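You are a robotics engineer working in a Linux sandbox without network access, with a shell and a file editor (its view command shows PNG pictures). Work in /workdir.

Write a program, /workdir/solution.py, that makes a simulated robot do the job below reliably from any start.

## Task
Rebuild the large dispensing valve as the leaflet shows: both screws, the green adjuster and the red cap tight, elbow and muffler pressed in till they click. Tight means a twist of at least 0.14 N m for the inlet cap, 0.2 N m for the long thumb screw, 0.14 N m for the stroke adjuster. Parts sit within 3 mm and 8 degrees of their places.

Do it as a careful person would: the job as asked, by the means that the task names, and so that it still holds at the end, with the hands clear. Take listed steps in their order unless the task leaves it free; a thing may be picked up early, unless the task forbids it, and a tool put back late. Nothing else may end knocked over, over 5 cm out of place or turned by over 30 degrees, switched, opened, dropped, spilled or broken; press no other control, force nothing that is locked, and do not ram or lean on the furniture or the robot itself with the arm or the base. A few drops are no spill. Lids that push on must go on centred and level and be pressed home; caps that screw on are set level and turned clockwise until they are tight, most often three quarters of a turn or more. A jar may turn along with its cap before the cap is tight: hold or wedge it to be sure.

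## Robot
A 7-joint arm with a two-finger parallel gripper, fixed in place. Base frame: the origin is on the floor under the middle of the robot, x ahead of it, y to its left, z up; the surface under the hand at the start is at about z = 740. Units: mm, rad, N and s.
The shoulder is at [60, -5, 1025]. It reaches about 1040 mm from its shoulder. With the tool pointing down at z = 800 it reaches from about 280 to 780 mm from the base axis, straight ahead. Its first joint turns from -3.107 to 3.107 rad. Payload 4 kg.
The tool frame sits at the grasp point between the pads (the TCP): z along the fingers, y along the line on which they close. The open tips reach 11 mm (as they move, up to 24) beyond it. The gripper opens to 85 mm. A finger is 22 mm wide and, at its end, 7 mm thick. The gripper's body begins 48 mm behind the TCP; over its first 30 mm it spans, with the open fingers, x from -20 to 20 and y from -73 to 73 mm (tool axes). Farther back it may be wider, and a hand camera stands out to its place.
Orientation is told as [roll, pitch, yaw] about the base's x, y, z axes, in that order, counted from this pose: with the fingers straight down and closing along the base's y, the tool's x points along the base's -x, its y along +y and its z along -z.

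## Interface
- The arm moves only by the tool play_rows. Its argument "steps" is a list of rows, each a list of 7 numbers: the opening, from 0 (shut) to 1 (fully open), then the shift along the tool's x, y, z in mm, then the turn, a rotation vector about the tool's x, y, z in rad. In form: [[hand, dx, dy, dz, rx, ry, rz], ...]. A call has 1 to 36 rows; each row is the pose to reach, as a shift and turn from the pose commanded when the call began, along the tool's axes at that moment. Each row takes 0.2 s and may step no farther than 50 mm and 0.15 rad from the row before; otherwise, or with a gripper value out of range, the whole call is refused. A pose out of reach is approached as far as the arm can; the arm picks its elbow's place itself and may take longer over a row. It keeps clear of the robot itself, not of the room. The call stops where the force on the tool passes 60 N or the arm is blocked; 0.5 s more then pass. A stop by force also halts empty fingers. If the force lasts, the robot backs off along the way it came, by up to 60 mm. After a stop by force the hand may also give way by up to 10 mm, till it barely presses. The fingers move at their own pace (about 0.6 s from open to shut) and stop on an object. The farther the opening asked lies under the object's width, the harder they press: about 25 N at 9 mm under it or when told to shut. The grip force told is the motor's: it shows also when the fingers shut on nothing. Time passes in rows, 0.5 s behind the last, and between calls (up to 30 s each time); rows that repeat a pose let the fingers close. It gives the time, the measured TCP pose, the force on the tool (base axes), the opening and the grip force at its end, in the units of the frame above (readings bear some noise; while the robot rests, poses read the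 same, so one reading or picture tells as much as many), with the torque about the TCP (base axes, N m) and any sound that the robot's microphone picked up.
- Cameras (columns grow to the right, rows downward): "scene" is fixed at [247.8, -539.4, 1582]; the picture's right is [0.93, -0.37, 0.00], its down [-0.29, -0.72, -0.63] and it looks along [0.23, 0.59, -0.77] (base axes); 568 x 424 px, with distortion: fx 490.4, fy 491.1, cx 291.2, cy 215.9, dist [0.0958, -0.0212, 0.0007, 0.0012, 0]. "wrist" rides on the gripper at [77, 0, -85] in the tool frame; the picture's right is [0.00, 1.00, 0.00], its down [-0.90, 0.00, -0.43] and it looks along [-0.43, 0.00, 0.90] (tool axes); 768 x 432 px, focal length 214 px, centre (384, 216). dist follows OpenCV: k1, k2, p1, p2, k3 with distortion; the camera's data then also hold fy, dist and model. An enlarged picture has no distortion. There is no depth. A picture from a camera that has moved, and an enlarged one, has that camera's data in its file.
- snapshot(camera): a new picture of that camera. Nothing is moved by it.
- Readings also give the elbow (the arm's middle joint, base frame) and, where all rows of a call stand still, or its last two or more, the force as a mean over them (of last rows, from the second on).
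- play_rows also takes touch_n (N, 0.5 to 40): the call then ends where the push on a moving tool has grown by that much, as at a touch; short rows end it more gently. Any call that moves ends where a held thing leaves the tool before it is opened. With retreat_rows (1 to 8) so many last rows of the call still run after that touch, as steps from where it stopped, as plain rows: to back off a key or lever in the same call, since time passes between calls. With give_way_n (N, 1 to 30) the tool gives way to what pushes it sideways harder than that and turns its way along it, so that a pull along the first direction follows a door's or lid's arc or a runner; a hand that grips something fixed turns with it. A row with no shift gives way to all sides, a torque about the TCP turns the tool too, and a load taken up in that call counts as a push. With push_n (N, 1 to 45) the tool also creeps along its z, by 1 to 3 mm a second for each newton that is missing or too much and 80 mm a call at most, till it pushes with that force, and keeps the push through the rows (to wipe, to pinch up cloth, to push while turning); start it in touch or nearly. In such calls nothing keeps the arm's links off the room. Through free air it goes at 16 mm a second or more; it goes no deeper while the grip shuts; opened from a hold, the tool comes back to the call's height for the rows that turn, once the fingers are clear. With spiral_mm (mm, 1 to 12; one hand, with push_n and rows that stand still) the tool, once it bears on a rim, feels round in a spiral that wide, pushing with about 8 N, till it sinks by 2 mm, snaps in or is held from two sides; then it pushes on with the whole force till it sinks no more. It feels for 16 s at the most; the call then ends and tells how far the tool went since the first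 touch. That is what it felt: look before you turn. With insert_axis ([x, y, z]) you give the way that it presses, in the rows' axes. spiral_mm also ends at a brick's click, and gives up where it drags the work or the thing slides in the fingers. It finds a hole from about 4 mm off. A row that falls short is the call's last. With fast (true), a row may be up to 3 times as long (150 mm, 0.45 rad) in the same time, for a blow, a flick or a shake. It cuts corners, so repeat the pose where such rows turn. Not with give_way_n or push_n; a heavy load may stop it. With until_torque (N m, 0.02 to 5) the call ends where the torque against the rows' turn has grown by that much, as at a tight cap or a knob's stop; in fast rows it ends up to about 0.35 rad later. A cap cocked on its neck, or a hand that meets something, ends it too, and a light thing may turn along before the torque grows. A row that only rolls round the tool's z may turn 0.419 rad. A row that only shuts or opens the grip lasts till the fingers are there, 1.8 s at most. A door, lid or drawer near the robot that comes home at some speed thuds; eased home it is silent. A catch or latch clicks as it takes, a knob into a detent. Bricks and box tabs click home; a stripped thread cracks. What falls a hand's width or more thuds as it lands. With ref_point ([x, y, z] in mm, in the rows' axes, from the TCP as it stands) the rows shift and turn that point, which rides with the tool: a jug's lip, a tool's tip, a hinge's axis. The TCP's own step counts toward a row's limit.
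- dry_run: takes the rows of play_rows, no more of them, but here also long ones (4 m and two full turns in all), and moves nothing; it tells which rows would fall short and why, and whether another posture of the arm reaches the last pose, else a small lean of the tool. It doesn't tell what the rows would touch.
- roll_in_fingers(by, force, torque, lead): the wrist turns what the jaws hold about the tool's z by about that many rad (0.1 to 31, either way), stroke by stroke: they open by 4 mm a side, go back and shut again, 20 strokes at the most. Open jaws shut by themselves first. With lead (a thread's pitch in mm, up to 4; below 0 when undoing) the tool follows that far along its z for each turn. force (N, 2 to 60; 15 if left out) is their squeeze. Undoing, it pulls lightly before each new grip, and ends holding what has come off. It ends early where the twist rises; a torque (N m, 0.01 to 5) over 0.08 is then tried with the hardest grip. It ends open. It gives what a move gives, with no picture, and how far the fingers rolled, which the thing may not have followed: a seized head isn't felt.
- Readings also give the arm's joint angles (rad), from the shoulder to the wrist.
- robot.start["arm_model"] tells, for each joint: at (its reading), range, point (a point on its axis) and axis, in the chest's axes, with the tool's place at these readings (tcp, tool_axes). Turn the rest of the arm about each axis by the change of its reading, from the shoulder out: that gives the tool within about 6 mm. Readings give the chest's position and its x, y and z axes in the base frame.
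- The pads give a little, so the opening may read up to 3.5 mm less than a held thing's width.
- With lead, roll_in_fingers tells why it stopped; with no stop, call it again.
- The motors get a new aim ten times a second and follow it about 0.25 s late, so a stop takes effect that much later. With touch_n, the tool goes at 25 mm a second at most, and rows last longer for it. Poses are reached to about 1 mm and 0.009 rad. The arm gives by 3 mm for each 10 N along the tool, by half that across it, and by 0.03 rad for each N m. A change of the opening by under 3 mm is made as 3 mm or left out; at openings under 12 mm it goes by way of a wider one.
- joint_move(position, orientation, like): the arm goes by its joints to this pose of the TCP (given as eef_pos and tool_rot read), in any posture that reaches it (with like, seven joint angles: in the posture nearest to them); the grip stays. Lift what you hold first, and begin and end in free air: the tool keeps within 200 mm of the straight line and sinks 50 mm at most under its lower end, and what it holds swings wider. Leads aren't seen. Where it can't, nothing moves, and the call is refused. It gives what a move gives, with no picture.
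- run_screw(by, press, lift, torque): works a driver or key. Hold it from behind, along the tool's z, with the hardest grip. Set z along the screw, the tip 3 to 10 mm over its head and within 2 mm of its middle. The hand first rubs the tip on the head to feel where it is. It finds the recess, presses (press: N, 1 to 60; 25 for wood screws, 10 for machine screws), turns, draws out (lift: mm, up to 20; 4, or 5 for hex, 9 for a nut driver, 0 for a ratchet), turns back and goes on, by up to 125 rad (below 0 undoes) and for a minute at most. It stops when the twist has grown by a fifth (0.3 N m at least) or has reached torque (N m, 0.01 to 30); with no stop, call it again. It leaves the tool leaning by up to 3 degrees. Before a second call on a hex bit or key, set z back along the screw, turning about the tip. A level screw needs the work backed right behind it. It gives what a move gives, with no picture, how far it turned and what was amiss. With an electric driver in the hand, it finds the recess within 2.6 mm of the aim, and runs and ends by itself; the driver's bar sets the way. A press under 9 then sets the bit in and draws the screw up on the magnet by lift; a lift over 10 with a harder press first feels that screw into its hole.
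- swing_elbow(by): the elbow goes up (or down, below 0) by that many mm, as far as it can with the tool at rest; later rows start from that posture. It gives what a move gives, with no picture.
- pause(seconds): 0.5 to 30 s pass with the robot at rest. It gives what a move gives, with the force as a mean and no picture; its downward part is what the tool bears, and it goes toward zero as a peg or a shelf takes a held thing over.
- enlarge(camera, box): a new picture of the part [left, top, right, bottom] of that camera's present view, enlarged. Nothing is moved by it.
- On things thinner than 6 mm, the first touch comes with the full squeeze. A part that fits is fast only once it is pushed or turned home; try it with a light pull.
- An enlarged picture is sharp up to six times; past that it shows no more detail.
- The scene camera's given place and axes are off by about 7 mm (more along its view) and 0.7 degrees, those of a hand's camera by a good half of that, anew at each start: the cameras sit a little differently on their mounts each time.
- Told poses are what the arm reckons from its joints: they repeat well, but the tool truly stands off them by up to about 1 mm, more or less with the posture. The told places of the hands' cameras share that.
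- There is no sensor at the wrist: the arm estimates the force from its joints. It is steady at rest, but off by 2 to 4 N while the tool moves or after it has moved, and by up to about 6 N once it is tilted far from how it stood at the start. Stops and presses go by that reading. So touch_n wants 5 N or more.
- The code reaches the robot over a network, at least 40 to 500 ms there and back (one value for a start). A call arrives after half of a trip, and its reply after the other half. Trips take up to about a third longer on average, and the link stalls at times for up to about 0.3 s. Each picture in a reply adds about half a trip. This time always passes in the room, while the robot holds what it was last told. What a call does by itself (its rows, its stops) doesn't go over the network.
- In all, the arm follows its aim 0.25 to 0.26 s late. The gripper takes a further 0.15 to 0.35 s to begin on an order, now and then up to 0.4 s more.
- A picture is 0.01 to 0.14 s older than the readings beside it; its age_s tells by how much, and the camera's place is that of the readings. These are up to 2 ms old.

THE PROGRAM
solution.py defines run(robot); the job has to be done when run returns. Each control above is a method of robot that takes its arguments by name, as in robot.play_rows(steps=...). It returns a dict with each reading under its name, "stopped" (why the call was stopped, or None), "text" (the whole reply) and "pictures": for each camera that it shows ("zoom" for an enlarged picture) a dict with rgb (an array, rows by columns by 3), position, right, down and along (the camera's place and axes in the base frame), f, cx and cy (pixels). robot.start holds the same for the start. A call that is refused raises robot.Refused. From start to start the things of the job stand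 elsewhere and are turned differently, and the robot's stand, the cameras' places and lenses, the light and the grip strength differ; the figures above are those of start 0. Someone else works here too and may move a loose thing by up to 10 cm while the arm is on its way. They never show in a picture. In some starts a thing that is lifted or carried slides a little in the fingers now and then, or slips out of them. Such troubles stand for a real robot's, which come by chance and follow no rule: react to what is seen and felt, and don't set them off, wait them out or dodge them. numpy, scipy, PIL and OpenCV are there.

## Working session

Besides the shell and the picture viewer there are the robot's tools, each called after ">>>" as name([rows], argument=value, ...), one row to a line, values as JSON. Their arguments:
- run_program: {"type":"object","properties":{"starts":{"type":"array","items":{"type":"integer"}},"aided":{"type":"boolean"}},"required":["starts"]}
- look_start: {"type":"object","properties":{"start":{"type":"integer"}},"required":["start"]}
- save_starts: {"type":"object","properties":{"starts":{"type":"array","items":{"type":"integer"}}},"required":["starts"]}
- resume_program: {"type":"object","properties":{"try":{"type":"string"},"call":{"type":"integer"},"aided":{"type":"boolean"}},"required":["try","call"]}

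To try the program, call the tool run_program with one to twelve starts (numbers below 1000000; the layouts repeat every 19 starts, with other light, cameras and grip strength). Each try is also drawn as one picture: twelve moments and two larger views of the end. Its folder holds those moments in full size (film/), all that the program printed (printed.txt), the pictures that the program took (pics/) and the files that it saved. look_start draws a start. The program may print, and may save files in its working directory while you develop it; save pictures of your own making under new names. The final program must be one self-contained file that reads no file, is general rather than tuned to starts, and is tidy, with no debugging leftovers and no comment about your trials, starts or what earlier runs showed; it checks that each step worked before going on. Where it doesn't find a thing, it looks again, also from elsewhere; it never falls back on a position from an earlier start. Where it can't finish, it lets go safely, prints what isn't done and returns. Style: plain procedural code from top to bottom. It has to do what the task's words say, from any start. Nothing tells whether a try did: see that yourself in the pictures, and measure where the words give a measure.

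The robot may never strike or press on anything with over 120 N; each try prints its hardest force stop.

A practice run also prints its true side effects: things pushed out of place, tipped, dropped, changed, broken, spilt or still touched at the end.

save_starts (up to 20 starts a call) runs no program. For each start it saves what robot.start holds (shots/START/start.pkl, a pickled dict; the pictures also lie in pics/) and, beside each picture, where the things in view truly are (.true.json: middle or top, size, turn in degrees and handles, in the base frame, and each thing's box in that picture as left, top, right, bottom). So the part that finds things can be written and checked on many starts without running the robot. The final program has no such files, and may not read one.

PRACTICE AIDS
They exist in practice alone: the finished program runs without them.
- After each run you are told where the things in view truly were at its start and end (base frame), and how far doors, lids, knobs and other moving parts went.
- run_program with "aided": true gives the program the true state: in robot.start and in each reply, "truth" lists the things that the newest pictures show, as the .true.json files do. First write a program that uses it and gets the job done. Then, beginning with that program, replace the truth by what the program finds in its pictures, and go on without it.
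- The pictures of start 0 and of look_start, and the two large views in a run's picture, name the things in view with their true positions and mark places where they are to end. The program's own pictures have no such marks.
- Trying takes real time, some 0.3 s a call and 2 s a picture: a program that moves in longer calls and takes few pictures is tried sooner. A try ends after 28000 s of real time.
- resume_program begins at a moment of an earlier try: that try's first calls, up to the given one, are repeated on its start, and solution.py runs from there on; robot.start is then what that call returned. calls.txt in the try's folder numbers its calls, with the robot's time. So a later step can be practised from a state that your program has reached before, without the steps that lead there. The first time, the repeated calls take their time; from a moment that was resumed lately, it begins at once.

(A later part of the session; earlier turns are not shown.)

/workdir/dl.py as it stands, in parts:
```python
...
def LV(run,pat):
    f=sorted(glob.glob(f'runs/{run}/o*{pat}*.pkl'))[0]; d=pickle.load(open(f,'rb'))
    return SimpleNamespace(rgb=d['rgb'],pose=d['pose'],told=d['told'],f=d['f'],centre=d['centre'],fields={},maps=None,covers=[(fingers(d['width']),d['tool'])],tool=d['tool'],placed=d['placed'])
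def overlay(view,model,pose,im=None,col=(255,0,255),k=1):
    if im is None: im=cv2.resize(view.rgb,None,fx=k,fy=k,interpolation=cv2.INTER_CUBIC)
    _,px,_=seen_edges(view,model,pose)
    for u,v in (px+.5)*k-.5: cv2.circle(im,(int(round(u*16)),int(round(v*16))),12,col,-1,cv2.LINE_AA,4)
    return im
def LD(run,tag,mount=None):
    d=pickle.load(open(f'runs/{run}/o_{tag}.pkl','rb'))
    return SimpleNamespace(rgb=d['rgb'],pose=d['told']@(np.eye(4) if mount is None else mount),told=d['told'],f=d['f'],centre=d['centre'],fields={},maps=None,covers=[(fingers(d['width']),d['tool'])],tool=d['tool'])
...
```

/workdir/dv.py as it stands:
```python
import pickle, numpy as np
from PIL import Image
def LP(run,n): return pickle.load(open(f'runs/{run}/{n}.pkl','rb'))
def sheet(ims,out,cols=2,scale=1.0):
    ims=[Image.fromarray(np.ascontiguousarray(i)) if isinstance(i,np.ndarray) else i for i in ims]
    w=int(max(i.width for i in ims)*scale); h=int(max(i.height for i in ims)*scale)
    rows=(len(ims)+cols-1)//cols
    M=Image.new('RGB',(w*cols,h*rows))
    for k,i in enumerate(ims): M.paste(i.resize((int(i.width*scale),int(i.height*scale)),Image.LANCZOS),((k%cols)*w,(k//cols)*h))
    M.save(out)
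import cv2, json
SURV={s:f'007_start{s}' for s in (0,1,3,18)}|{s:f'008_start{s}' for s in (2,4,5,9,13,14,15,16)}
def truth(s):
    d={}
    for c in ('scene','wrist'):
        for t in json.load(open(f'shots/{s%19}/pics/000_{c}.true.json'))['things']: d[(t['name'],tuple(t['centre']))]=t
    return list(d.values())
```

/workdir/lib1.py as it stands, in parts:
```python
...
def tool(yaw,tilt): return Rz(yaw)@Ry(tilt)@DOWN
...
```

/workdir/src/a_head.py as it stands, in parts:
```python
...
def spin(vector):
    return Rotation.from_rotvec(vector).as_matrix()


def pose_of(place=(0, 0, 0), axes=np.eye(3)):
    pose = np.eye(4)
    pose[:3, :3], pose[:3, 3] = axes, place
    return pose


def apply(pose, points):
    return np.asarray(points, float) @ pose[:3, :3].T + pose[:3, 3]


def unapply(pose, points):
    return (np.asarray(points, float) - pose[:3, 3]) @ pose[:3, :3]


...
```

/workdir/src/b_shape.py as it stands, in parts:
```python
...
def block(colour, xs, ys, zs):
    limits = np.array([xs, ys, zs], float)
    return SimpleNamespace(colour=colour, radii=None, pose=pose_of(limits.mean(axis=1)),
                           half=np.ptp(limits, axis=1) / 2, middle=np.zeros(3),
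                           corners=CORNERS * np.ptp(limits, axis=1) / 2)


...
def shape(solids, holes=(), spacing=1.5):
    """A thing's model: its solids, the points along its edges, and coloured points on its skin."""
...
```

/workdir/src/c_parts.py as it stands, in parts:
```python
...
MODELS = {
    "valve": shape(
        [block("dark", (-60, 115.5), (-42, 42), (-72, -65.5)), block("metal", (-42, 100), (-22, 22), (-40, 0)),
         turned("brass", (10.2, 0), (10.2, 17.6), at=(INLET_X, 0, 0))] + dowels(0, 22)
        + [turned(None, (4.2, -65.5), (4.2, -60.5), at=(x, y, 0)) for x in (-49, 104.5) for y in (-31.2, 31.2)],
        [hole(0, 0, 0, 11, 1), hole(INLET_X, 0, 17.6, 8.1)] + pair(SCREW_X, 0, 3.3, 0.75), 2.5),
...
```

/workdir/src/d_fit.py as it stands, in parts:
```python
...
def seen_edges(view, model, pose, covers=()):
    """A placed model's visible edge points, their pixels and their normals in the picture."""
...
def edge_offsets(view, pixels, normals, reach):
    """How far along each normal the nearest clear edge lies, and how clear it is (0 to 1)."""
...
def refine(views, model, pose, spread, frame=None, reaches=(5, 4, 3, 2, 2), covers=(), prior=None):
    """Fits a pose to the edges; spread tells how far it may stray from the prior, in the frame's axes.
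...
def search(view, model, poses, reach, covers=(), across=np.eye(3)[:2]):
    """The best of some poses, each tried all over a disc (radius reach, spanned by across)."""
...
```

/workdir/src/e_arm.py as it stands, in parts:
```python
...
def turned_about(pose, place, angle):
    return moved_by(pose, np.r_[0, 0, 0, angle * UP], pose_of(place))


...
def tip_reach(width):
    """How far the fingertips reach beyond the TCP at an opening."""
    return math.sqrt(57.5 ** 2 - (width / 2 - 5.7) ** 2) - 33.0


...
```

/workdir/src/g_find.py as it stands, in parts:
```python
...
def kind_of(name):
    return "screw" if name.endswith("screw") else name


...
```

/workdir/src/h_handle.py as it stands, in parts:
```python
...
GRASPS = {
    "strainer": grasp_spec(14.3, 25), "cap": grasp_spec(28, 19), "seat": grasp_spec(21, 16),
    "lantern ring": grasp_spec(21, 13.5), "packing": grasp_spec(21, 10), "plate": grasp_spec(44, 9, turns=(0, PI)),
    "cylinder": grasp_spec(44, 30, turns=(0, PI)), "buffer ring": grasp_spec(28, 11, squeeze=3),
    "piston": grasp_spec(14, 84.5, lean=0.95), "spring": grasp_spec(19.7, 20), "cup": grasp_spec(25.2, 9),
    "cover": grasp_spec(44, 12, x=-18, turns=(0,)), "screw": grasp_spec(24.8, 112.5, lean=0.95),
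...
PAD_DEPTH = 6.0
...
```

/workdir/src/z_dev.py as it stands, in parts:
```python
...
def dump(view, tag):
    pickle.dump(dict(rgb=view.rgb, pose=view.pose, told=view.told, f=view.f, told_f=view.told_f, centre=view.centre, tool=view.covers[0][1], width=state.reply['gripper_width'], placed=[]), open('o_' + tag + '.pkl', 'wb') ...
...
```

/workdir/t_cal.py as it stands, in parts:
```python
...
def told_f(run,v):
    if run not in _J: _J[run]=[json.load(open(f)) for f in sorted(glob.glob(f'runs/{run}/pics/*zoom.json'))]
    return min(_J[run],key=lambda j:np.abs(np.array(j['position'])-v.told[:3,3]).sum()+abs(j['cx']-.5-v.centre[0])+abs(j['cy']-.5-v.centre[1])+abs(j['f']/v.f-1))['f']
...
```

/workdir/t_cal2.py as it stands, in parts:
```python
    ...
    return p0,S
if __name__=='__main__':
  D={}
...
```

```bash
cd /workdir; python3 - <<'E'
from dl import *
np.set_printoptions(suppress=True,linewidth=200,precision=2)
for s in (22,24,33,32,29,38):
    A=[];b=[];T=[]
    for f in sorted(glob.glob(f'runs/022_start{s}/o*.pkl')):
        d=pickle.load(open(f,'rb')); R=d['tool'][:3,:3]
        A.append(np.c_[R,np.eye(3)]); b.append(d['told'][:3,3]-d['tool'][:3,3])
    A=np.vstack(A); b=np.concatenate(b); x=np.linalg.lstsq(A,b,rcond=None)[0]; r=(b-A@x).reshape(-1,3)
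    print(s,x,r.std(0),len(r))
    if s==38: print(r[:12].T)
E
head -c 1500 runs/022_start38/calls.txt; grep -o "aim error.*" runs/022_start38/log.txt | head -20 | tr '\n' ' '
```

```text
22 [ 76.81  -0.   -84.48   0.43  -0.     1.38] [0.21 0.29 0.22] 55
24 [ 76.79   0.05 -84.58  -0.25   0.08   0.9 ] [0.23 0.32 0.21] 73
33 [ 76.73  -0.03 -84.29  -0.09  -0.35   1.02] [0.2  0.19 0.2 ] 55
32 [ 76.83   0.03 -84.52  -0.14   0.39   1.3 ] [0.23 0.23 0.24] 77
29 [ 76.82   0.06 -84.64   0.33  -0.2    1.07] [0.2  0.24 0.28] 99
38 [ 76.82   0.02 -84.7   -0.37   0.06   1.01] [0.19 0.25 0.25] 86
[[ 0.15 -0.45  0.22 -0.17  0.24 -0.13  0.08  0.27 -0.21  0.03 -0.2   0.4 ]
 [ 0.32  0.    0.09 -0.03 -0.05  0.18 -0.03 -0.1  -0.01  0.03 -0.18 -0.28]
 [ 0.18 -0.15 -0.12  0.57  0.1  -0.16 -0.02 -0.26 -0.06 -0.52  0.04 -0.26]]
1 4.7 s play_rows
2 7.0 s play_rows
3 7.2 s enlarge
4 7.7 s enlarge
5 10.5 s play_rows
6 10.8 s enlarge
7 11.1 s enlarge
8 14.1 s play_rows
9 14.5 s enlarge
10 14.9 s enlarge
11 16.9 s play_rows
12 17.2 s enlarge
13 17.5 s enlarge
14 20.4 s play_rows
15 20.8 s enlarge
16 21.2 s enlarge
17 24.2 s play_rows
18 24.5 s enlarge
19 24.8 s enlarge
20 26.7 s play_rows
21 27.0 s enlarge
22 27.4 s enlarge
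23 30.3 s play_rows
24 30.5 s enlarge
25 30.9 s enlarge
26 33.9 s play_rows
27 34.2 s enlarge
28 34.5 s enlarge
29 36.5 s play_rows
30 36.7 s enlarge
31 37.1 s enlarge
32 40.0 s play_rows
33 40.2 s enlarge
34 40.6 s enlarge
35 43.5 s play_rows
36 43.8 s enlarge
37 44.2 s enlarge
38 58.9 s play_rows
39 59.1 s enlarge
40 62.2 s play_rows
41 62.5 s enlarge
42 67.6 s play_rows
43 67.8 s enlarge
44 71.0 s play_rows
45 71.3 s enlarge
46 76.3 s play_rows
47 76.5 s enlarge
48 79.7 s play_rows
49 80.0 s enlarge
50 108.1 s play_rows
51 108.3 s enlarge
52 118.3 s play_rows
53 118.5 s enlarge
54 120.2 s play_rows
55 121.9 s play_rows
56 123.5 s play_rows
57 124.8 s play_rows
58 128.4 s play_rows
59 128.7 s enlarge
60 130.5 s play_rows
61 131.9 s play_rows
62 134.6 s play_rows
63 136.0 s play_rows
64 137.3 s play_rows
65 139.1 s play_rows
66 139.3 s enlarge
67 145.0 s play_rows
68 148.9 s play_rows
69 149.2 s enlarge
70 150.7 s play_rows
71 152.9 s play_rows
72 154.2 s play_rows
73 155.6 s play_rows
74 160.4 s play_rows
75 164.2 s play_rows
76 164.4 s enlarge
77 166.2 s play_rows
78 167.5 s play_raim error [0.44, 0.58, -0.09] aim error [-0.18, -0.03, -0.48] aim error [-0.02, -0.36, 0.02] aim error [-0.04, 0.56, -0.31] aim error [0.22, 0.1, 0.24] aim error [-0.24, 0.18, 0.52] aim error [0.28, -0.44, 0.33] aim error [-0.39, 0.27, 0.13] aim error [0.26, 0.32, 0.19] aim error [-0.28, -0.01, -0.02] aim error [-0.28, -0.16, 0.09] aim error [0.4, -0.11, -0.03] aim error [0.26, 0.23, -0.04] aim error [-0.28, 0.07, -0.38] aim error [0.19, 0.44, 0.3] aim error [-0.57, -0.19, -0.33] aim error [-0.26, 0.32, 0.39] 
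```

```bash
cd /workdir; cat > t_cal3.py <<'E'
from t_cal2 import *
REL=pose_of([76.8,0.03,-84.55],spin([-0.3487,-0.3487,1.5417]))
def pads(d):
    h,t,w,tip,L=d
    return shape([block(None,(-w,w),sorted((s*h,s*(h+t))),(tip-L,tip)) for s in (-1,1)],(),1.5)
D0=np.array([42.65,7,11,11.05,37.5])
def finger_sight(run,k,d):
    v=LD(run,'w%02d'%k); v.pose=REL.copy(); v.f=214.2; m=pads(d); tried=[]
    for z in np.arange(-12,13,2.): tried.append(search(v,m,[pose_of([0,0,z])],9))
    p=max(tried,key=lambda r:r[1])[0]
    for it in range(2): p,q=refine([v],m,p,(8,8,8,.02,.02,.02),reaches=(4,3,2,2))
    pts,px,nr=seen_edges(v,m,p); off,cl=edge_offsets(v,px,nr,2); w=cl/(1+(2.5*off/2)**2)**2
    loc=unapply(p,pts); h,t,ww,tip,L=d
    frac=np.c_[loc[:,0]/ww,np.sign(loc[:,1]),(np.abs(loc[:,1])-h)/t,(tip-loc[:,2])/L]
    return SimpleNamespace(frac=frac,px=px+off[:,None]*nr,nr=nr,w=w/w.sum(),centre=v.centre,q=q,v=v,m=m,p=p)
def loc_of(fr,d): return np.c_[fr[:,0]*d[2],fr[:,1]*(d[0]+fr[:,2]*d[1]),d[3]-fr[:,3]*d[4]]
if __name__=='__main__':
    D=pickle.load(open('v/sights_a.pkl','rb'))|pickle.load(open('v/sights_b.pkl','rb')); d=D0
    for it in range(2):
        F={run:[finger_sight(run,k,d) for k in (4,7,6)] for run in D}; print({r[-2:]:[round(f.q,2) for f in F[r]] for r in F})
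        def misfit(X):
            d=X[:5]; out=[(d-D0)/[1,1,.3,1,1]]
            for i,(run,(p0,S)) in enumerate(D.items()):
                x=X[5+11*i:16+11*i]
                mount=pose_of(x[:3],spin(x[3:6])); pose=turned_about(pose_of(x[7:10])@p0,p0[:3,3],x[10]); out.append(x/[4,4,4,.01,.01,.01,.03,20,20,.3,.1])
                for s in S:
                    l=unapply(s.tool@REL@mount,apply(pose,s.loc)); u=l[:,:2]/l[:,2:]*(1+x[6])
                    out.append(((u*s.f0+s.centre-s.px)*s.nr).sum(1)/s.scale*np.sqrt(60*s.w))
                for s in F[run]:
                    l=unapply(REL@mount,loc_of(s.frac,d)); u=l[:,:2]/l[:,2:]*(1+x[6])
                    out.append(((u*214.2+s.centre-s.px)*s.nr).sum(1)/2*np.sqrt(200*s.w))
            misfit.out=out
            return np.concatenate(out)
        r=optimize.least_squares(misfit,np.r_[d,np.zeros(11*len(D))],x_scale='jac'); d=r.x[:5]; print(d); print(r.x[5:].reshape(-1,11))
        misfit(r.x); print(np.array([np.linalg.norm(o) for o in misfit.out[1:]]).reshape(-1,10)/np.sqrt([1]+[60]*6+[200]*3))
    sheet([overlay(f.v,f.m,f.p,k=4)[900:1500,950:2100] for f in (F['022_start32'][1],F['022_start38'][1])],'v/o.png',1,1)
E
python3 t_cal3.py
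```

```text
{'22': [0.57, 0.52, 0.55], '24': [0.57, 0.52, 0.61], '33': [0.46, 0.47, 0.48], '32': [0.45, 0.42, 0.44], '29': [0.47, 0.47, 0.46], '38': [0.5, 0.52, 0.54]}
[43.029  5.987 11.19  10.978 37.462]
[[-1.542 -0.309  1.402  0.002 -0.006 -0.    -0.001  0.309  1.734  0.228  0.002]
 [ 1.235 -1.03  -4.302 -0.003 -0.002  0.004 -0.005  0.209 -0.268  0.142 -0.   ]
 [ 1.443  3.498 -9.612  0.002 -0.002 -0.002 -0.003 -0.797 -0.104  0.263 -0.001]
 [ 1.995 -0.289 10.011  0.004  0.01   0.001  0.004  0.68  -2.123 -0.773  0.003]
 [ 0.045  0.297 -4.058  0.01  -0.014 -0.002 -0.     0.404  2.049 -0.18  -0.005]
 [ 1.432 -2.82  -6.395  0.    -0.009  0.004 -0.002  1.499  0.374 -0.084 -0.003]]
[[1.133 0.241 0.182 0.17  0.21  0.273 0.228 0.309 0.311 0.324]
 [1.368 0.237 0.225 0.189 0.186 0.278 0.294 0.275 0.275 0.324]
 [2.75  0.317 0.464 0.179 0.356 0.297 0.409 0.306 0.327 0.288]
 [3.794 0.278 0.556 0.191 0.368 0.339 0.541 3.211 2.111 1.305]
 [2.12  0.168 0.228 0.216 0.165 0.218 0.278 0.343 0.278 0.284]
 [2.061 0.25  0.423 0.194 0.311 0.355 0.388 0.297 0.268 0.326]]
{'22': [0.69, 0.66, 0.65], '24': [0.64, 0.64, 0.63], '33': [0.62, 0.61, 0.61], '32': [0.5, 0.49, 0.49], '29': [0.64, 0.63, 0.61], '38': [0.51, 0.51, 0.51]}
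[43.204  5.822 11.491 11.315 37.47 ]
[[ -1.546  -0.214   1.477   0.003  -0.006  -0.     -0.001   0.319   1.736   0.198   0.003]
 [  1.248  -0.952  -4.523  -0.003  -0.002   0.004  -0.004   0.198  -0.271   0.13   -0.001]
 [  1.32    2.556 -10.097  -0.001  -0.002  -0.004  -0.001  -0.699  -0.125   0.068   0.002]
 [  3.036   0.363  12.933   0.006   0.006   0.004  -0.011   0.516  -2.149  -0.574  -0.002]
 [ -0.528   0.114  -3.969   0.01   -0.012  -0.007  -0.      0.546   2.082  -0.293   0.   ]
 [  0.901  -2.147  -7.827   0.002  -0.007   0.001   0.004   1.587   0.394   0.102   0.001]]
[[1.083 0.233 0.179 0.181 0.22  0.27  0.231 0.181 0.173 0.183]
 [1.402 0.235 0.219 0.191 0.185 0.273 0.298 0.164 0.154 0.163]
 [2.671 0.289 0.31  0.136 0.239 0.308 0.354 0.17  0.17  0.169]
 [3.963 0.272 0.38  0.232 0.292 0.316 0.581 0.269 0.241 0.265]
 [2.203 0.169 0.253 0.225 0.193 0.209 0.186 0.167 0.172 0.174]
 [2.198 0.278 0.547 0.16  0.35  0.384 0.523 0.3   0.298 0.332]]
```

View /workdir/v/o.png

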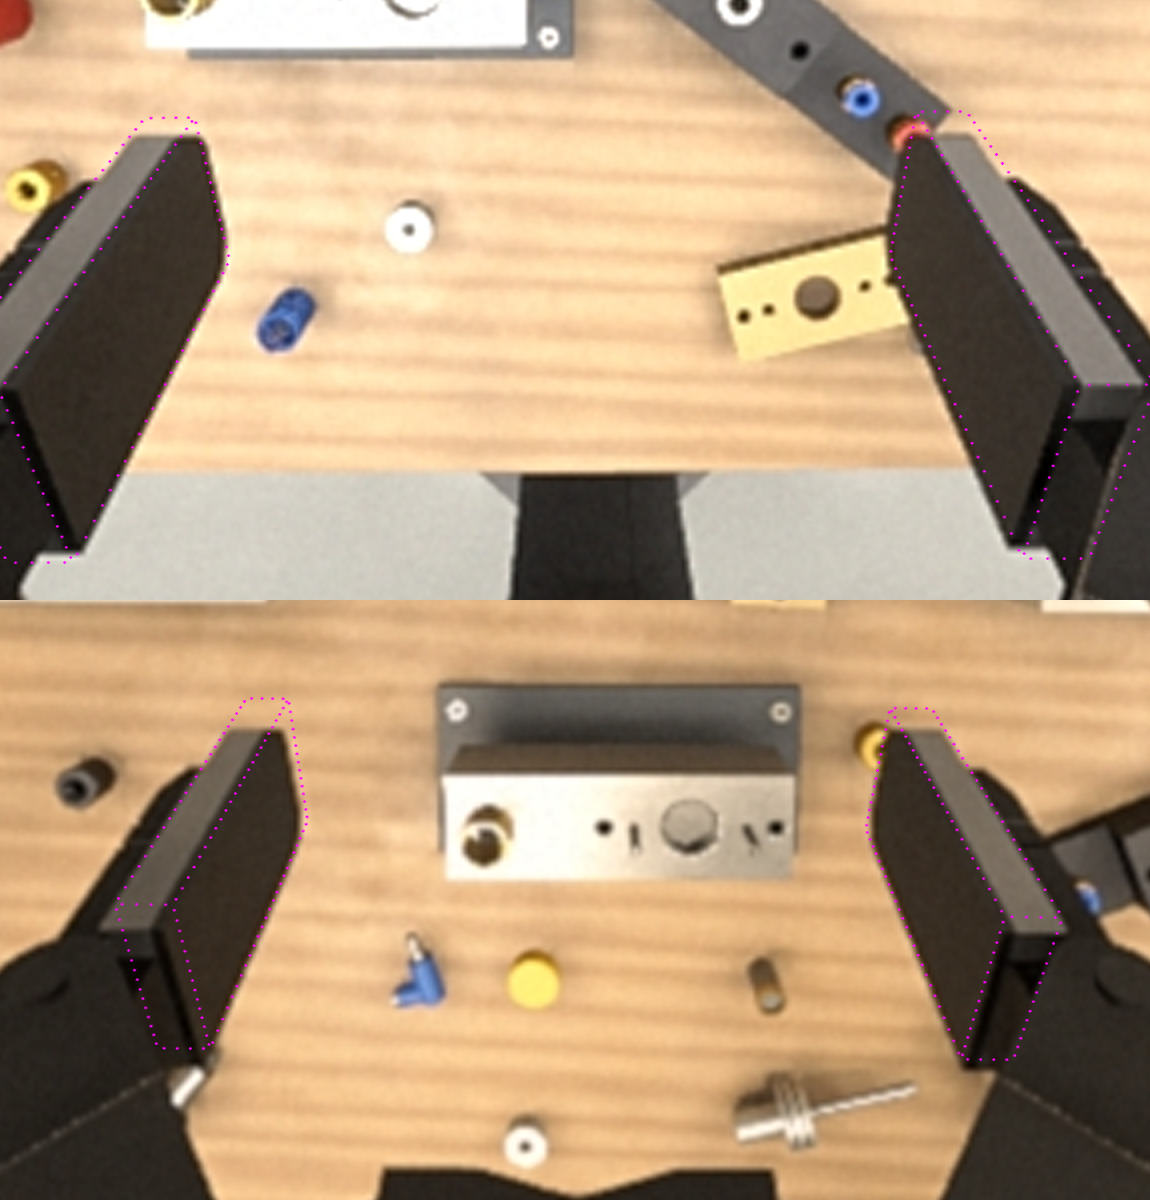

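```bash
cd /workdir; cat > t_cal4.py <<'E'
from t_cal3 import *
from t_cal import told_f
D=pickle.load(open('v/sights_a.pkl','rb'))|pickle.load(open('v/sights_b.pkl','rb'))
def solve(p0,S):
    def misfit(x):
        mount=pose_of(x[:3],spin(x[3:6])); pose=turned_about(pose_of(x[6:9])@p0,p0[:3,3],x[9]); out=[x/[4,4,8,.01,.01,.01,20,20,.1,.1]]
        for s in S:
            l=unapply(s.tool@REL@mount,apply(pose,s.loc)); u=l[:,:2]/l[:,2:]
            out.append(((u*s.f0+s.centre-s.px)*s.nr).sum(1)/s.scale*np.sqrt(60*s.w))
        return np.concatenate(out)
    r=optimize.least_squares(misfit,np.zeros(10),x_scale='jac'); return r.x,np.sqrt((r.fun[10:]**2).sum()/360)
if __name__=='__main__':
  M={}
  for run,(p0,S) in D.items():
    x,rms=solve(p0,S); mount=M[run]=pose_of(x[:3],spin(x[3:6])); print(run,x,round(rms,2)); out=[]
    for f in sorted(glob.glob(f'runs/{run}/o*insert*.pkl'))[:7]:
        d=pickle.load(open(f,'rb')); v=LV(run,f.split('/')[-1][1:-4]); v.pose=v.tool@REL@mount
        kind=kind_of(d['held']); m=MODELS[kind]; spec=GRASPS[kind]
        g=d['grip']; pt=apply(g,spec.point); nominal=np.array([0,0,tip_reach(spec.width)-PAD_DEPTH])
        p=v.tool@g; fr=pose_of(apply(p,spec.point),v.tool[:3,:3])
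        for it in range(2): p,q=refine([v],m,p,(3,3,3,.004,.004,.004),fr,(12,8,6,4,3,2),v.covers)
        out.append('%s %.2f %s'%(kind[:4],q,(unapply(v.tool,apply(p,spec.point))-nominal).round(1)))
    print('   ',*out)
  pickle.dump(M,open('v/mounts22.pkl','wb'))
E
python3 t_cal4.py
```

```text
022_start22 [-1.387 -0.317  1.27   0.003 -0.006 -0.002  0.356  1.733  0.036  0.004] 0.22
    stra 0.66 [-0.2  0.2  1.8] cap 0.72 [ 0.1  0.2 -0.4] seat 0.68 [0.5 0.1 0.1] lant 0.69 [ 0.8  0.2 -0.4] pack 0.69 [ 0.4  0.1 -0. ] plat 0.70 [0.3 0.2 0.2] cyli 0.73 [-0.1  0.2  0.7]
022_start24 [ 1.497 -0.734 -5.09  -0.002 -0.003  0.005  0.174 -0.274  0.019 -0.001] 0.24
    stra 0.55 [-1.3  0.1  1.3] cap 0.74 [ 0.2  0.1 -0.9] seat 0.67 [ 1.2  0.2 -0.5] lant 0.68 [ 1.2  0.1 -0.5] pack 0.72 [ 0.8  0.2 -1.2] plat 0.68 [ 1.1  0.2 -0.1] cyli 0.73 [ 1.   0.1 -0.3]
022_start33 [  1.203   2.246 -10.265  -0.002  -0.001  -0.003  -0.713  -0.12   -0.008   0.001] 0.28
    stra 0.64 [-0.6 -0.1  0.3] cap 0.68 [ 0.4 -0.1 -1.5] seat 0.61 [ 1.1 -0.1 -1.6] lant 0.67 [ 1.9 -0.1 -1.3] pack 0.65 [ 1.7 -0.1 -2.3] plat 0.67 [ 1.4 -0.1 -1.3] cyli 0.71 [ 1.9 -0.1 -2.1]
022_start32 [ 3.07   0.714  9.615  0.006  0.006  0.     0.603 -2.177 -0.04   0.002] 0.29
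    stra 0.70 [-1.7  0.   1.8] cap 0.49 [-2.2 -0.   1.6] seat 0.34 [-1.4  0.  -1.2] lant 0.67 [-1.3  0.1  0.2] pack 0.53 [-0.5 -0.   0.7] plat 0.62 [0.3 0.1 0.3] cyli 0.66 [ 0.5  0.  -0.1]
022_start29 [-0.337  0.712 -3.987  0.011 -0.013 -0.005  0.471  2.074 -0.037 -0.002] 0.19
    stra 0.65 [0.3 0.1 0.8] cap 0.73 [ 0.6  0.1 -1.5] seat 0.68 [ 0.8  0.1 -1.3] lant 0.71 [ 0.9  0.1 -1.5] pack 0.60 [ 0.1  0.  -1. ] plat 0.67 [ 0.6  0.1 -0.6] cyli 0.73 [-0.2  0.1 -1. ]
022_start38 [ 2.046 -2.701 -6.711  0.001 -0.011  0.007  1.413  0.356 -0.025 -0.007] 0.3
    stra 0.67 [ 0.1  0.3 -0. ] cap 0.72 [ 0.8  0.3 -1. ] seat 0.69 [ 1.1  0.3 -0.9] lant 0.70 [ 1.2  0.3 -1.4] pack 0.68 [ 1.5  0.3 -0.7] plat 0.71 [ 0.   0.3 -0. ] cyli 0.73 [ 0.5  0.3 -0.7]
```

```bash
cd /workdir; cat > t_cal5.py <<'E'
from t_cal4 import *
M=pickle.load(open('v/mounts22.pkl','rb'))
def finger_sight(run,k,d):
    v=LD(run,'w%02d'%k); v.pose=REL@M[run]; v.f=214.2; m=pads(d); p=np.eye(4)
    for it in range(2): p,q=refine([v],m,p,(2,2,2,.004,.004,.004),reaches=(4,3,2,2))
    pts,px,nr=seen_edges(v,m,p); off,cl=edge_offsets(v,px,nr,2); w=cl/(1+(2.5*off/2)**2)**2
    loc=unapply(p,pts); h,t,ww,tip,L=d
    frac=np.c_[loc[:,0]/ww,np.sign(loc[:,1]),(np.abs(loc[:,1])-h)/t,(tip-loc[:,2])/L]
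    return SimpleNamespace(frac=frac,px=px+off[:,None]*nr,nr=nr,w=w/w.sum(),centre=v.centre,q=q,v=v,m=m,p=p)
d=np.array([43,6,11.2,11,37.5])
for it in range(2):
    F={run:[finger_sight(run,k,d) for k in (4,7,6)] for run in D}; print({r[-2:]:[round(f.q,2) for f in F[r]] for r in F})
    def misfit(X):
        d=X[:5]; out=[(d-D0)/[1,1,.3,1,1]]
        for i,(run,(p0,S)) in enumerate(D.items()):
            x=X[5+11*i:16+11*i]
            mount=pose_of(x[:3],spin(x[3:6])); pose=turned_about(pose_of(x[7:10])@p0,p0[:3,3],x[10]); out.append(x/[4,4,8,.01,.01,.01,.02,20,20,.3,.1])
            for s in S:
                l=unapply(s.tool@REL@mount,apply(pose,s.loc)); u=l[:,:2]/l[:,2:]*(1+x[6])
                out.append(((u*s.f0+s.centre-s.px)*s.nr).sum(1)/s.scale*np.sqrt(20*s.w))
            for s in F[run]:
                l=unapply(REL@mount,loc_of(s.frac,d)); u=l[:,:2]/l[:,2:]*(1+x[6])
                out.append(((u*214.2+s.centre-s.px)*s.nr).sum(1)/2*np.sqrt(100*s.w))
        misfit.out=out
        return np.concatenate(out)
    r=optimize.least_squares(misfit,np.r_[d,np.zeros(11*len(D))],x_scale='jac'); d=r.x[:5]; print(d); X=r.x[5:].reshape(-1,11); print(X)
    for run,x in zip(D,X): M[run]=pose_of(x[:3],spin(x[3:6]))
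misfit(r.x); print(np.array([np.linalg.norm(o) for o in misfit.out[1:]]).reshape(-1,10)/np.sqrt([1]+[20]*6+[100]*3))
for run,x in zip(D,X):
    out=[]
    for f in sorted(glob.glob(f'runs/{run}/o*insert*.pkl'))[:7]:
        dd=pickle.load(open(f,'rb')); v=LV(run,f.split('/')[-1][1:-4]); v.pose=v.tool@REL@M[run]; v.f=told_f(run,v)*(1+x[6])
        kind=kind_of(dd['held']); m=MODELS[kind]; spec=GRASPS[kind]
        g=dd['grip']; nominal=np.array([0,0,tip_reach(spec.width)-PAD_DEPTH])
        p=v.tool@g; fr=pose_of(apply(p,spec.point),v.tool[:3,:3])
        for it in range(2): p,q=refine([v],m,p,(3,3,3,.004,.004,.004),fr,(12,8,6,4,3,2),v.covers)
        e=unapply(v.tool,apply(p,spec.point))-nominal
        out.append('%s %s'%(kind[:4],np.array([e@[.8,0,.6],e[1],e@[-.6,0,.8]]).round(1)))
    print('   ',*out)
sheet([overlay(f.v,f.m,f.p,k=4)[900:1500,950:2100] for f in (F['022_start32'][1],F['022_start38'][1])],'v/o.png',1,.8)
E
python3 t_cal5.py
```

```text
{'22': [0.69, 0.67, 0.66], '24': [0.63, 0.64, 0.63], '33': [0.61, 0.61, 0.61], '32': [0.6, 0.6, 0.61], '29': [0.64, 0.63, 0.61], '38': [0.62, 0.62, 0.61]}
[43.096  5.973 11.362 11.12  37.362]
[[ -1.57   -0.084   1.41    0.003  -0.006  -0.     -0.001   0.323   1.737   0.118   0.003]
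 [  1.185  -0.848  -4.529  -0.002  -0.002   0.004  -0.004   0.211  -0.27    0.07   -0.   ]
 [  1.33    2.677 -10.011  -0.001  -0.002  -0.004  -0.001  -0.707  -0.123   0.042   0.002]
 [  3.02    0.362  10.933   0.006   0.006   0.     -0.004   0.607  -2.168  -0.22    0.002]
 [ -0.512   0.143  -3.865   0.01   -0.012  -0.007  -0.001   0.537   2.078  -0.146   0.   ]
 [  1.505  -2.535  -6.539   0.001  -0.009   0.005  -0.001   1.477   0.366  -0.031  -0.004]]
{'22': [0.71, 0.68, 0.67], '24': [0.66, 0.66, 0.65], '33': [0.63, 0.62, 0.62], '32': [0.62, 0.62, 0.62], '29': [0.67, 0.65, 0.64], '38': [0.64, 0.65, 0.63]}
[43.134  5.879 11.466 11.153 37.338]
[[ -1.584  -0.094   1.497   0.003  -0.006  -0.001  -0.001   0.325   1.736   0.117   0.003]
 [  1.163  -0.845  -4.504  -0.002  -0.002   0.004  -0.004   0.22   -0.268   0.07    0.   ]
 [  1.342   2.707 -10.018  -0.     -0.002  -0.004  -0.001  -0.708  -0.122   0.043   0.002]
 [  3.003   0.364  10.903   0.006   0.006   0.     -0.003   0.614  -2.167  -0.226   0.002]
 [ -0.532   0.148  -3.853   0.01   -0.012  -0.007  -0.001   0.542   2.078  -0.142   0.   ]
 [  1.483  -2.541  -6.562   0.001  -0.009   0.005  -0.001   1.485   0.367  -0.029  -0.003]]
[[0.902 0.231 0.175 0.199 0.248 0.262 0.239 0.166 0.166 0.166]
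 [0.871 0.23  0.243 0.193 0.207 0.266 0.294 0.158 0.155 0.153]
 [1.53  0.286 0.327 0.14  0.264 0.304 0.353 0.168 0.174 0.168]
 [1.938 0.244 0.306 0.158 0.265 0.307 0.479 0.179 0.177 0.178]
 [1.83  0.169 0.232 0.249 0.213 0.213 0.183 0.155 0.162 0.157]
 [1.514 0.258 0.401 0.181 0.313 0.359 0.395 0.159 0.166 0.169]]
    stra [0.6 0.1 1. ] cap [-0.4  0.  -0.8] seat [ 0.2 -0.  -0.8] lant [ 0.1  0.  -1.3] pack [ 0.  -0.  -0.8] plat [ 0.1  0.  -0.5] cyli [0.1 0.  0.2]
    stra [-0.2 -0.1  2. ] cap [-0.3 -0.  -0.6] seat [ 0.8  0.  -0.9] lant [ 0.7 -0.  -0.9] pack [ 0.   0.  -1.2] plat [ 0.9  0.  -0.5] cyli [ 0.7 -0.  -0.6]
    stra [-0.3 -0.   2. ] cap [-0.6 -0.  -0.1] seat [-0.1 -0.  -0.6] lant [ 0.7 -0.  -0.9] pack [-0.  -0.  -1.4] plat [ 0.4  0.  -0.6] cyli [ 0.2 -0.  -1.6]
    stra [-2.   0.1 -0.4] cap [-0.6 -0.   2.4] seat [-1.7  0.1 -1.6] lant [-0.7 -0.1  1.6] pack [0.2 0.  1.4] plat [ 0.6 -0.  -0. ] cyli [ 0.5 -0.  -0.2]
    stra [1.2 0.1 1.4] cap [ 0.1  0.1 -0.7] seat [ 0.4  0.  -0.6] lant [ 0.3  0.  -0.8] pack [-0. -0. -0.] plat [0.6 0.1 0. ] cyli [-0.2  0.1  0.1]
    stra [0.2 0.  1.1] cap [ 0.1  0.1 -0.5] seat [ 0.4  0.1 -0.4] lant [ 0.2  0.1 -1. ] pack [ 0.8  0.1 -0.7] plat [0.1 0.1 0.7] cyli [-0.   0.1 -0.2]
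```

View /workdir/v/o.png

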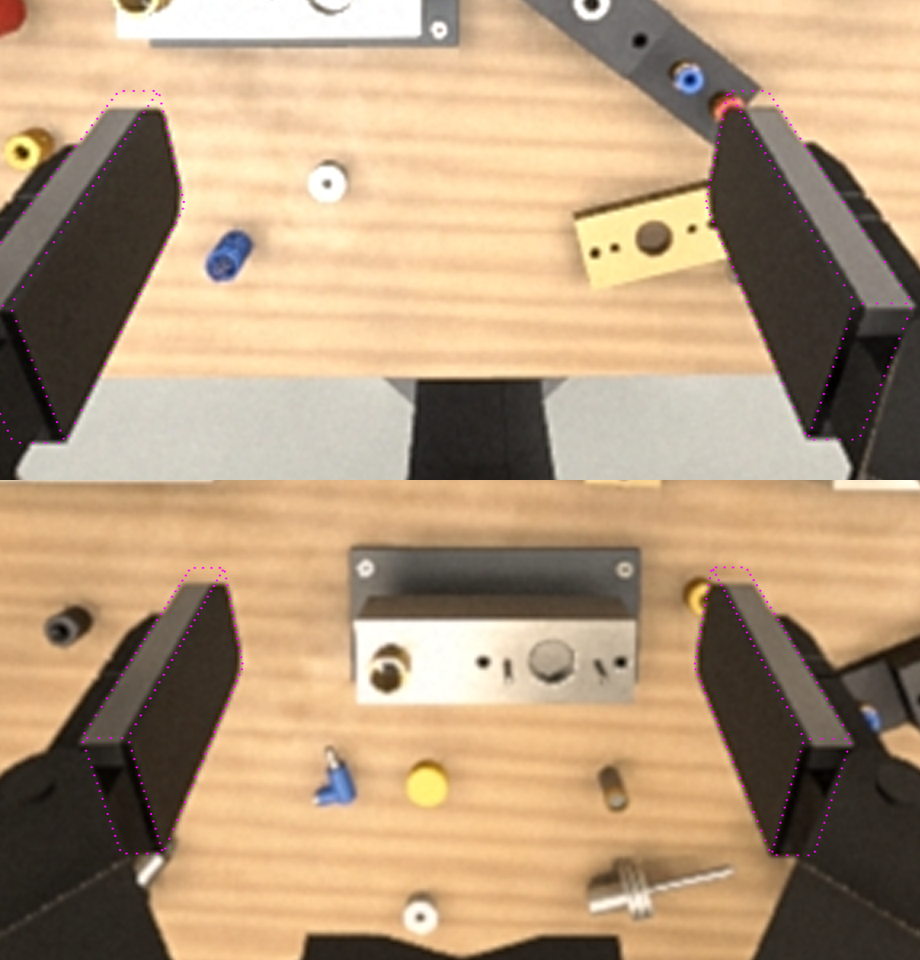

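```bash
cd /workdir; sed -n '/plan first screw/,$p' runs/022_start29/log.txt | grep -v "checkpoint\|^stopped" | cut -c1-190 | head -75; grep -A9 "plan cylinder" runs/022_start32/log.txt | tail -12 | cut -c1-190
```

```text
[ 479] plan first screw pick -3.46 0.00 48.80 put cover [518.03, 64.56, 935.13] 1.57 -0.00
[ 484] refit screw e 0.37 c 0.80 moved [1.91, 1.6, 0.0]
[ 489] closed first screw 24.80 off [0.18, -0.08, 0.39] [-0.4, 0.7, 1.0]
[ 494] grip screw [0.44, 0.57] [-0.28, -0.38, -0.02, 0.0] [0.04, -0.56, -1.15, -0.05] SLID
[ 494]    truth screw [0.4, 0.22, 0.3] tilt 0 yaw -162.00
[ 497] host 0.69 [0.05, -0.76, -0.0] aim error [-0.07, -0.15, 0.34]
[ 499] lowered first screw short 85.14 off [-0.069, -0.146] [-0.9, 0.1, -0.5] None
[ 516] SPIRAL None 0.0, 1.0]]
[ 516] after spiral short 81.24 off [-3.37, -0.95] [0.7, 0.3, 5.7]
[ 519] grip screw [0.39, 0.47] [-0.05, -0.25, -0.04, 0.0] [0.26, -0.68, -4.59, 0.0] 
[ 519]    truth screw [0.77, -2.81, 2.54] tilt 2 yaw -167.00
[ 522] host 0.69 [0.04, -0.56, 0.0] aim error [-0.64, -0.24, -1.83]
[ 524] lowered first screw short 81.17 off [-0.34, -0.24] [-0.7, -0.2, 0.9] None
[ 542] SPIRAL None 0.0, 1.0]]
[ 542] after spiral short 77.37 off [-0.34, -0.14] [-1.7, 0.8, 6.0]
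[ 550] set down [4.29, -0.56, 33.59] [-0.3, 0.5, 0.3]
[ 553] found again first screw <[608.5, -312.96, 742.85] [-1.6631, 0.6995, 1.8181]> 0.28
[ 553] plan first screw pick -3.94 0.00 48.80 put None [445.77, -223.44, 770.96] -4.54 0.00
[ 557] refit screw e 0.39 c 0.89 moved [-2.41, -2.25, -0.0]
[ 562] closed first screw 24.40 off [-0.28, 0.19, 0.34] [-0.4, 0.1, 0.6]
[ 572] set down [0.17, -0.28, 0.5] [-1.6, -0.3, -0.2]
[ 574] plan first screw pick -1.39 -0.65 48.80 put cover [518.03, 78.53, 929.27] -4.71 0.83
[ 583] refit screw e 0.40 c 0.61 moved [-0.31, -3.72, 0.0]
[ 588] closed first screw 24.40 off [-0.185, -0.092, -0.149] [-0.8, -0.5, 0.8]
[ 599] grip screw [0.35, 0.15] [0.34, -0.03, 0.04, -0.0] [5.21, -0.61, -4.79, -0.0] 
[ 599]    truth screw [-0.64, -0.5, 1.06] tilt 0 yaw -101.00
[ 602] host 0.29 [0.08, -0.29, 0.0] aim error [0.43, -0.47, 0.35]
[ 611] lowered first screw short -2.25 off [-0.27, 0.53] [-0.9, 0.5, -0.2] None
[ 617] check first screw e 0.40 c 0.82 off [-0.09, 0.57, 0.0] 0.00
[ 617] plan second screw pick -3.46 0.00 48.80 put cover [517.44, -5.43, 935.13] 1.57 -0.00
[ 622] refit screw e 0.39 c 0.90 moved [-1.21, -0.1, -0.0]
[ 626] closed second screw 24.80 off [0.43, 0.36, 0.09] [-2.7, 0.0, 0.0]
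[ 632] grip screw [0.45, 0.45] [0.08, -0.4, -0.06, 0.01] [0.09, -0.36, 0.21, -0.04] 
[ 632]    truth screw [0.81, -0.94, -0.1] tilt 0 yaw -162.00
[ 635] host 0.62 [0.1, -0.74, 0.0] aim error [0.07, -0.2, 0.34]
[ 644] lowered second screw short -1.46 off [0.47, 1.2] [-1.3, 2.4, 0.2] None
[ 648] check second screw e 0.34 c 0.76 off [-0.25, 0.31, 0.01] -0.00
[ 648] plan adjuster pick 0.65 -0.20 52.20 put None [441.62, 267.64, 773.1] -3.34 -0.20
[ 654] refit adjuster e 0.49 c 0.77 moved [-0.5, 0.04, 0.0]
[ 659] closed adjuster 28.00 off [-0.44, -0.0, -0.2] [-0.3, 1.5, 0.7]
[ 669] set down [-0.15, -0.08, 0.5] [-0.9, -0.3, 1.5]
[ 671] plan adjuster pick -3.34 0.50 52.20 put cover [517.73, 16.42, 949.64] 1.57 -0.83
[ 674] refit adjuster e 0.52 c 0.63 moved [1.36, 0.2, 0.0]
[ 679] closed adjuster 27.60 off [-0.25, -0.1, -0.36] [-2.3, 1.3, 1.7]
[ 686] grip adjuster [0.16, 0.38] [-0.38, -0.55, -0.04, 0.01] [-1.44, -0.81, -0.67, -0.0] SLID
[ 686]    truth adjuster [0.14, 0.24, 0.82] tilt 0 yaw -78.00
[ 690] host 0.46 [-0.17, -0.104, -0.002] aim error [0.57, 0.42, 0.32]
[ 692] lowered adjuster short -0.08 off [0.97, 0.52] [-1.3, 0.1, 6.8] None
[ 697] check adjuster e 0.56 c 0.99 off [0.22, 0.3, 0.11] 0.00
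[ 697] plan elbow pick -3.91 0.00 49.40 put None [447.5, 300.83, 766.07] -2.48 0.00
[ 703] refit elbow e 0.55 c 0.84 moved [0.31, -0.78, 0.0]
[ 707] closed elbow 25.60 off [-0.45, 0.57, 0.43] [-0.1, -0.4, 0.6]
[ 715] set down [-0.21, -0.02, 0.4] [-0.2, 0.5, 1.6]
[ 718] plan elbow pick -2.48 -0.65 49.40 put cover [523.16, -61.81, 924.04] -1.58 0.92
[ 720] refit elbow e 0.46 c 0.78 moved [-0.67, -1.22, 0.0]
[ 725] closed elbow 25.60 off [0.03, 0.07, -0.82] [-1.8, -0.1, 0.0]
[ 728] travel cut None (374.45234433445495, 1.7533955727091726)
[ 732] set down [-0.02, 0.52, -0.43] [-1.4, -0.5, -1.2]
[ 736] travel cut None (49.77350358330029, 0.7880004621355937)
[ 736] found again elbow <[423.22, 286.37, 746.5] [-1.4466, 0.7246, -0.7246]> 0.38
[ 736] plan elbow pick -2.50 -0.65 49.40 put cover [523.16, -61.81, 924.04] -1.58 0.92
[ 738] refit elbow e 0.44 c 0.79 moved [-1.74, -0.26, 0.0]
[ 743] closed elbow 25.60 off [-0.33, -0.14, -0.22] [-1.5, -0.4, 1.1]
[ 746] travel cut None (374.3959107127422, 1.7611927291421678)
[ 750] set down [0.1, -0.27, 0.16] [-1.4, -0.7, 0.6]
[ 754] travel cut None (54.00693326389912, 0.8090885763517477)
[ 754] found again elbow <[423.07, 286.26, 746.5] [-1.4387, 0.7467, -0.7467]> 0.39
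[ 754] plan elbow pick -2.53 -0.65 49.40 put cover [523.16, -61.81, 924.04] -1.58 0.92
[ 757] refit elbow e 0.46 c 0.80 moved [-1.28, 0.05, 0.0]
[ 762] closed elbow 25.60 off [1.21, -0.18, -0.12] [-2.2, -1.5, -0.6]
[ 764] travel cut None (372.8521381726986, 1.7749399299757327)
[ 769] set down [0.17, -0.11, 0.37] [-1.5, -0.6, 1.5]
[ 773] travel cut None (55.079796711107825, 0.8081170089101524)
[ 773] found again elbow <[423.79, 284.39, 746.5] [-1.4247, 0.7842, -0.7842]> 0.40
[ 773] plan elbow pick -2.58 -0.65 49.40 put cover [523.16, -61.81, 924.04] -1.58 0.92
[ 265] closed cylinder 43.90 off [0.22, 0.19, 0.48] [0.7, -1.1, 0.1]
[ 272] set down [0.38, -0.29, 0.9] [2.0, -1.8, -1.4]
[ 275] plan cylinder pick -3.15 0.00 68 put plate [617.64, 80.53, 870.84] -4.70 -0.00
[ 276] refit cylinder e 0.38 c 0.77 moved [0.18, 0.53, 0.0]
[ 282] closed cylinder 43.90 off [0.52, -0.63, -0.24] [1.1, -1.8, 0.5]
[ 287] grip cylinder [0.22, 0.33] [1.01, 0.11, -0.25, 0.01] [0.25, -0.26, -1.46, -0.04] SLID
[ 287]    truth cylinder [0.09, -1.84, -0.1] tilt 0 yaw -89.00
[ 290] host 0.53 [0.11, -0.28, 0.0] aim error [0.71, 0.21, 0.06]
[ 292] lowered cylinder short 8.96 off [0.41, 0.11] [1.4, 0.1, -3.9] None
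[ 310] SPIRAL None 001, 1.0]]
[ 310] after spiral short 0.26 off [0.01, 2.01] [2.9, -2.1, 2.6]
[ 315] check cylinder e 0.71 c 0.89 off [-0.44, -0.7, 1.69] 0.01
```

```bash
cd /workdir; grep -n " 72[5-9]\.\| 73[0-6]\." runs/022_start29/calls.txt | head; ls runs/022_start29/*.pkl | grep ck_ | tail -3; python3 - <<'E'
import pickle,numpy as np
d=pickle.load(open('/workdir/shots/0/start.pkl','rb'))
print(d['arm_model'])
E
```

```text
380:380 725.9 s play_rows
381:381 727.5 s play_rows
382:382 729.2 s play_rows
383:383 731.6 s play_rows
384:384 732.9 s play_rows
385:385 734.1 s play_rows
386:386 735.6 s play_rows
387:387 735.8 s enlarge
runs/022_start29/o052_check_first_screw.pkl
runs/022_start29/o055_check_second_screw.pkl
runs/022_start29/o059_check_adjuster.pkl
{'at': [0.0014, 0.21729, 0.42324, 1.47201, -0.08919, 1.47027, -2.71905], 'range': [[-3.05433, 3.05433], [-2.19911, 2.19911], [-3.05433, 3.05433], [0.03491, 2.53073], [-3.05433, 3.05433], [-2.04204, 2.04204], [-3.05433, 3.05433]], 'point': [[60.0, 0.0, -128.4], [60.0, -5.4, 0.0], [105.4, -11.7, 205.4], [153.3, -5.8, 410.3], [345.0, -84.9, 389.0], [441.3, -127.9, 378.5], [441.5, -127.8, 211.1]], 'axis': [[0.0, 0.0, 1.0], [-0.0014, 1.0, 0.0], [-0.2156, -0.0003, -0.9765], [0.3998, 0.9123, -0.0886], [-0.9078, 0.4075, 0.0993], [0.4095, 0.9123, 0.0001], [-0.001, 0.0004, 1.0]], 'slides': [False, False, False, False, False, False, False], 'tcp': [441.7, -127.9, 69.0], 'tool_axes': [[-1.0, -0.0006, -0.001], [-0.0006, 1.0, -0.0004], [0.001, -0.0004, -1.0]]}
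```

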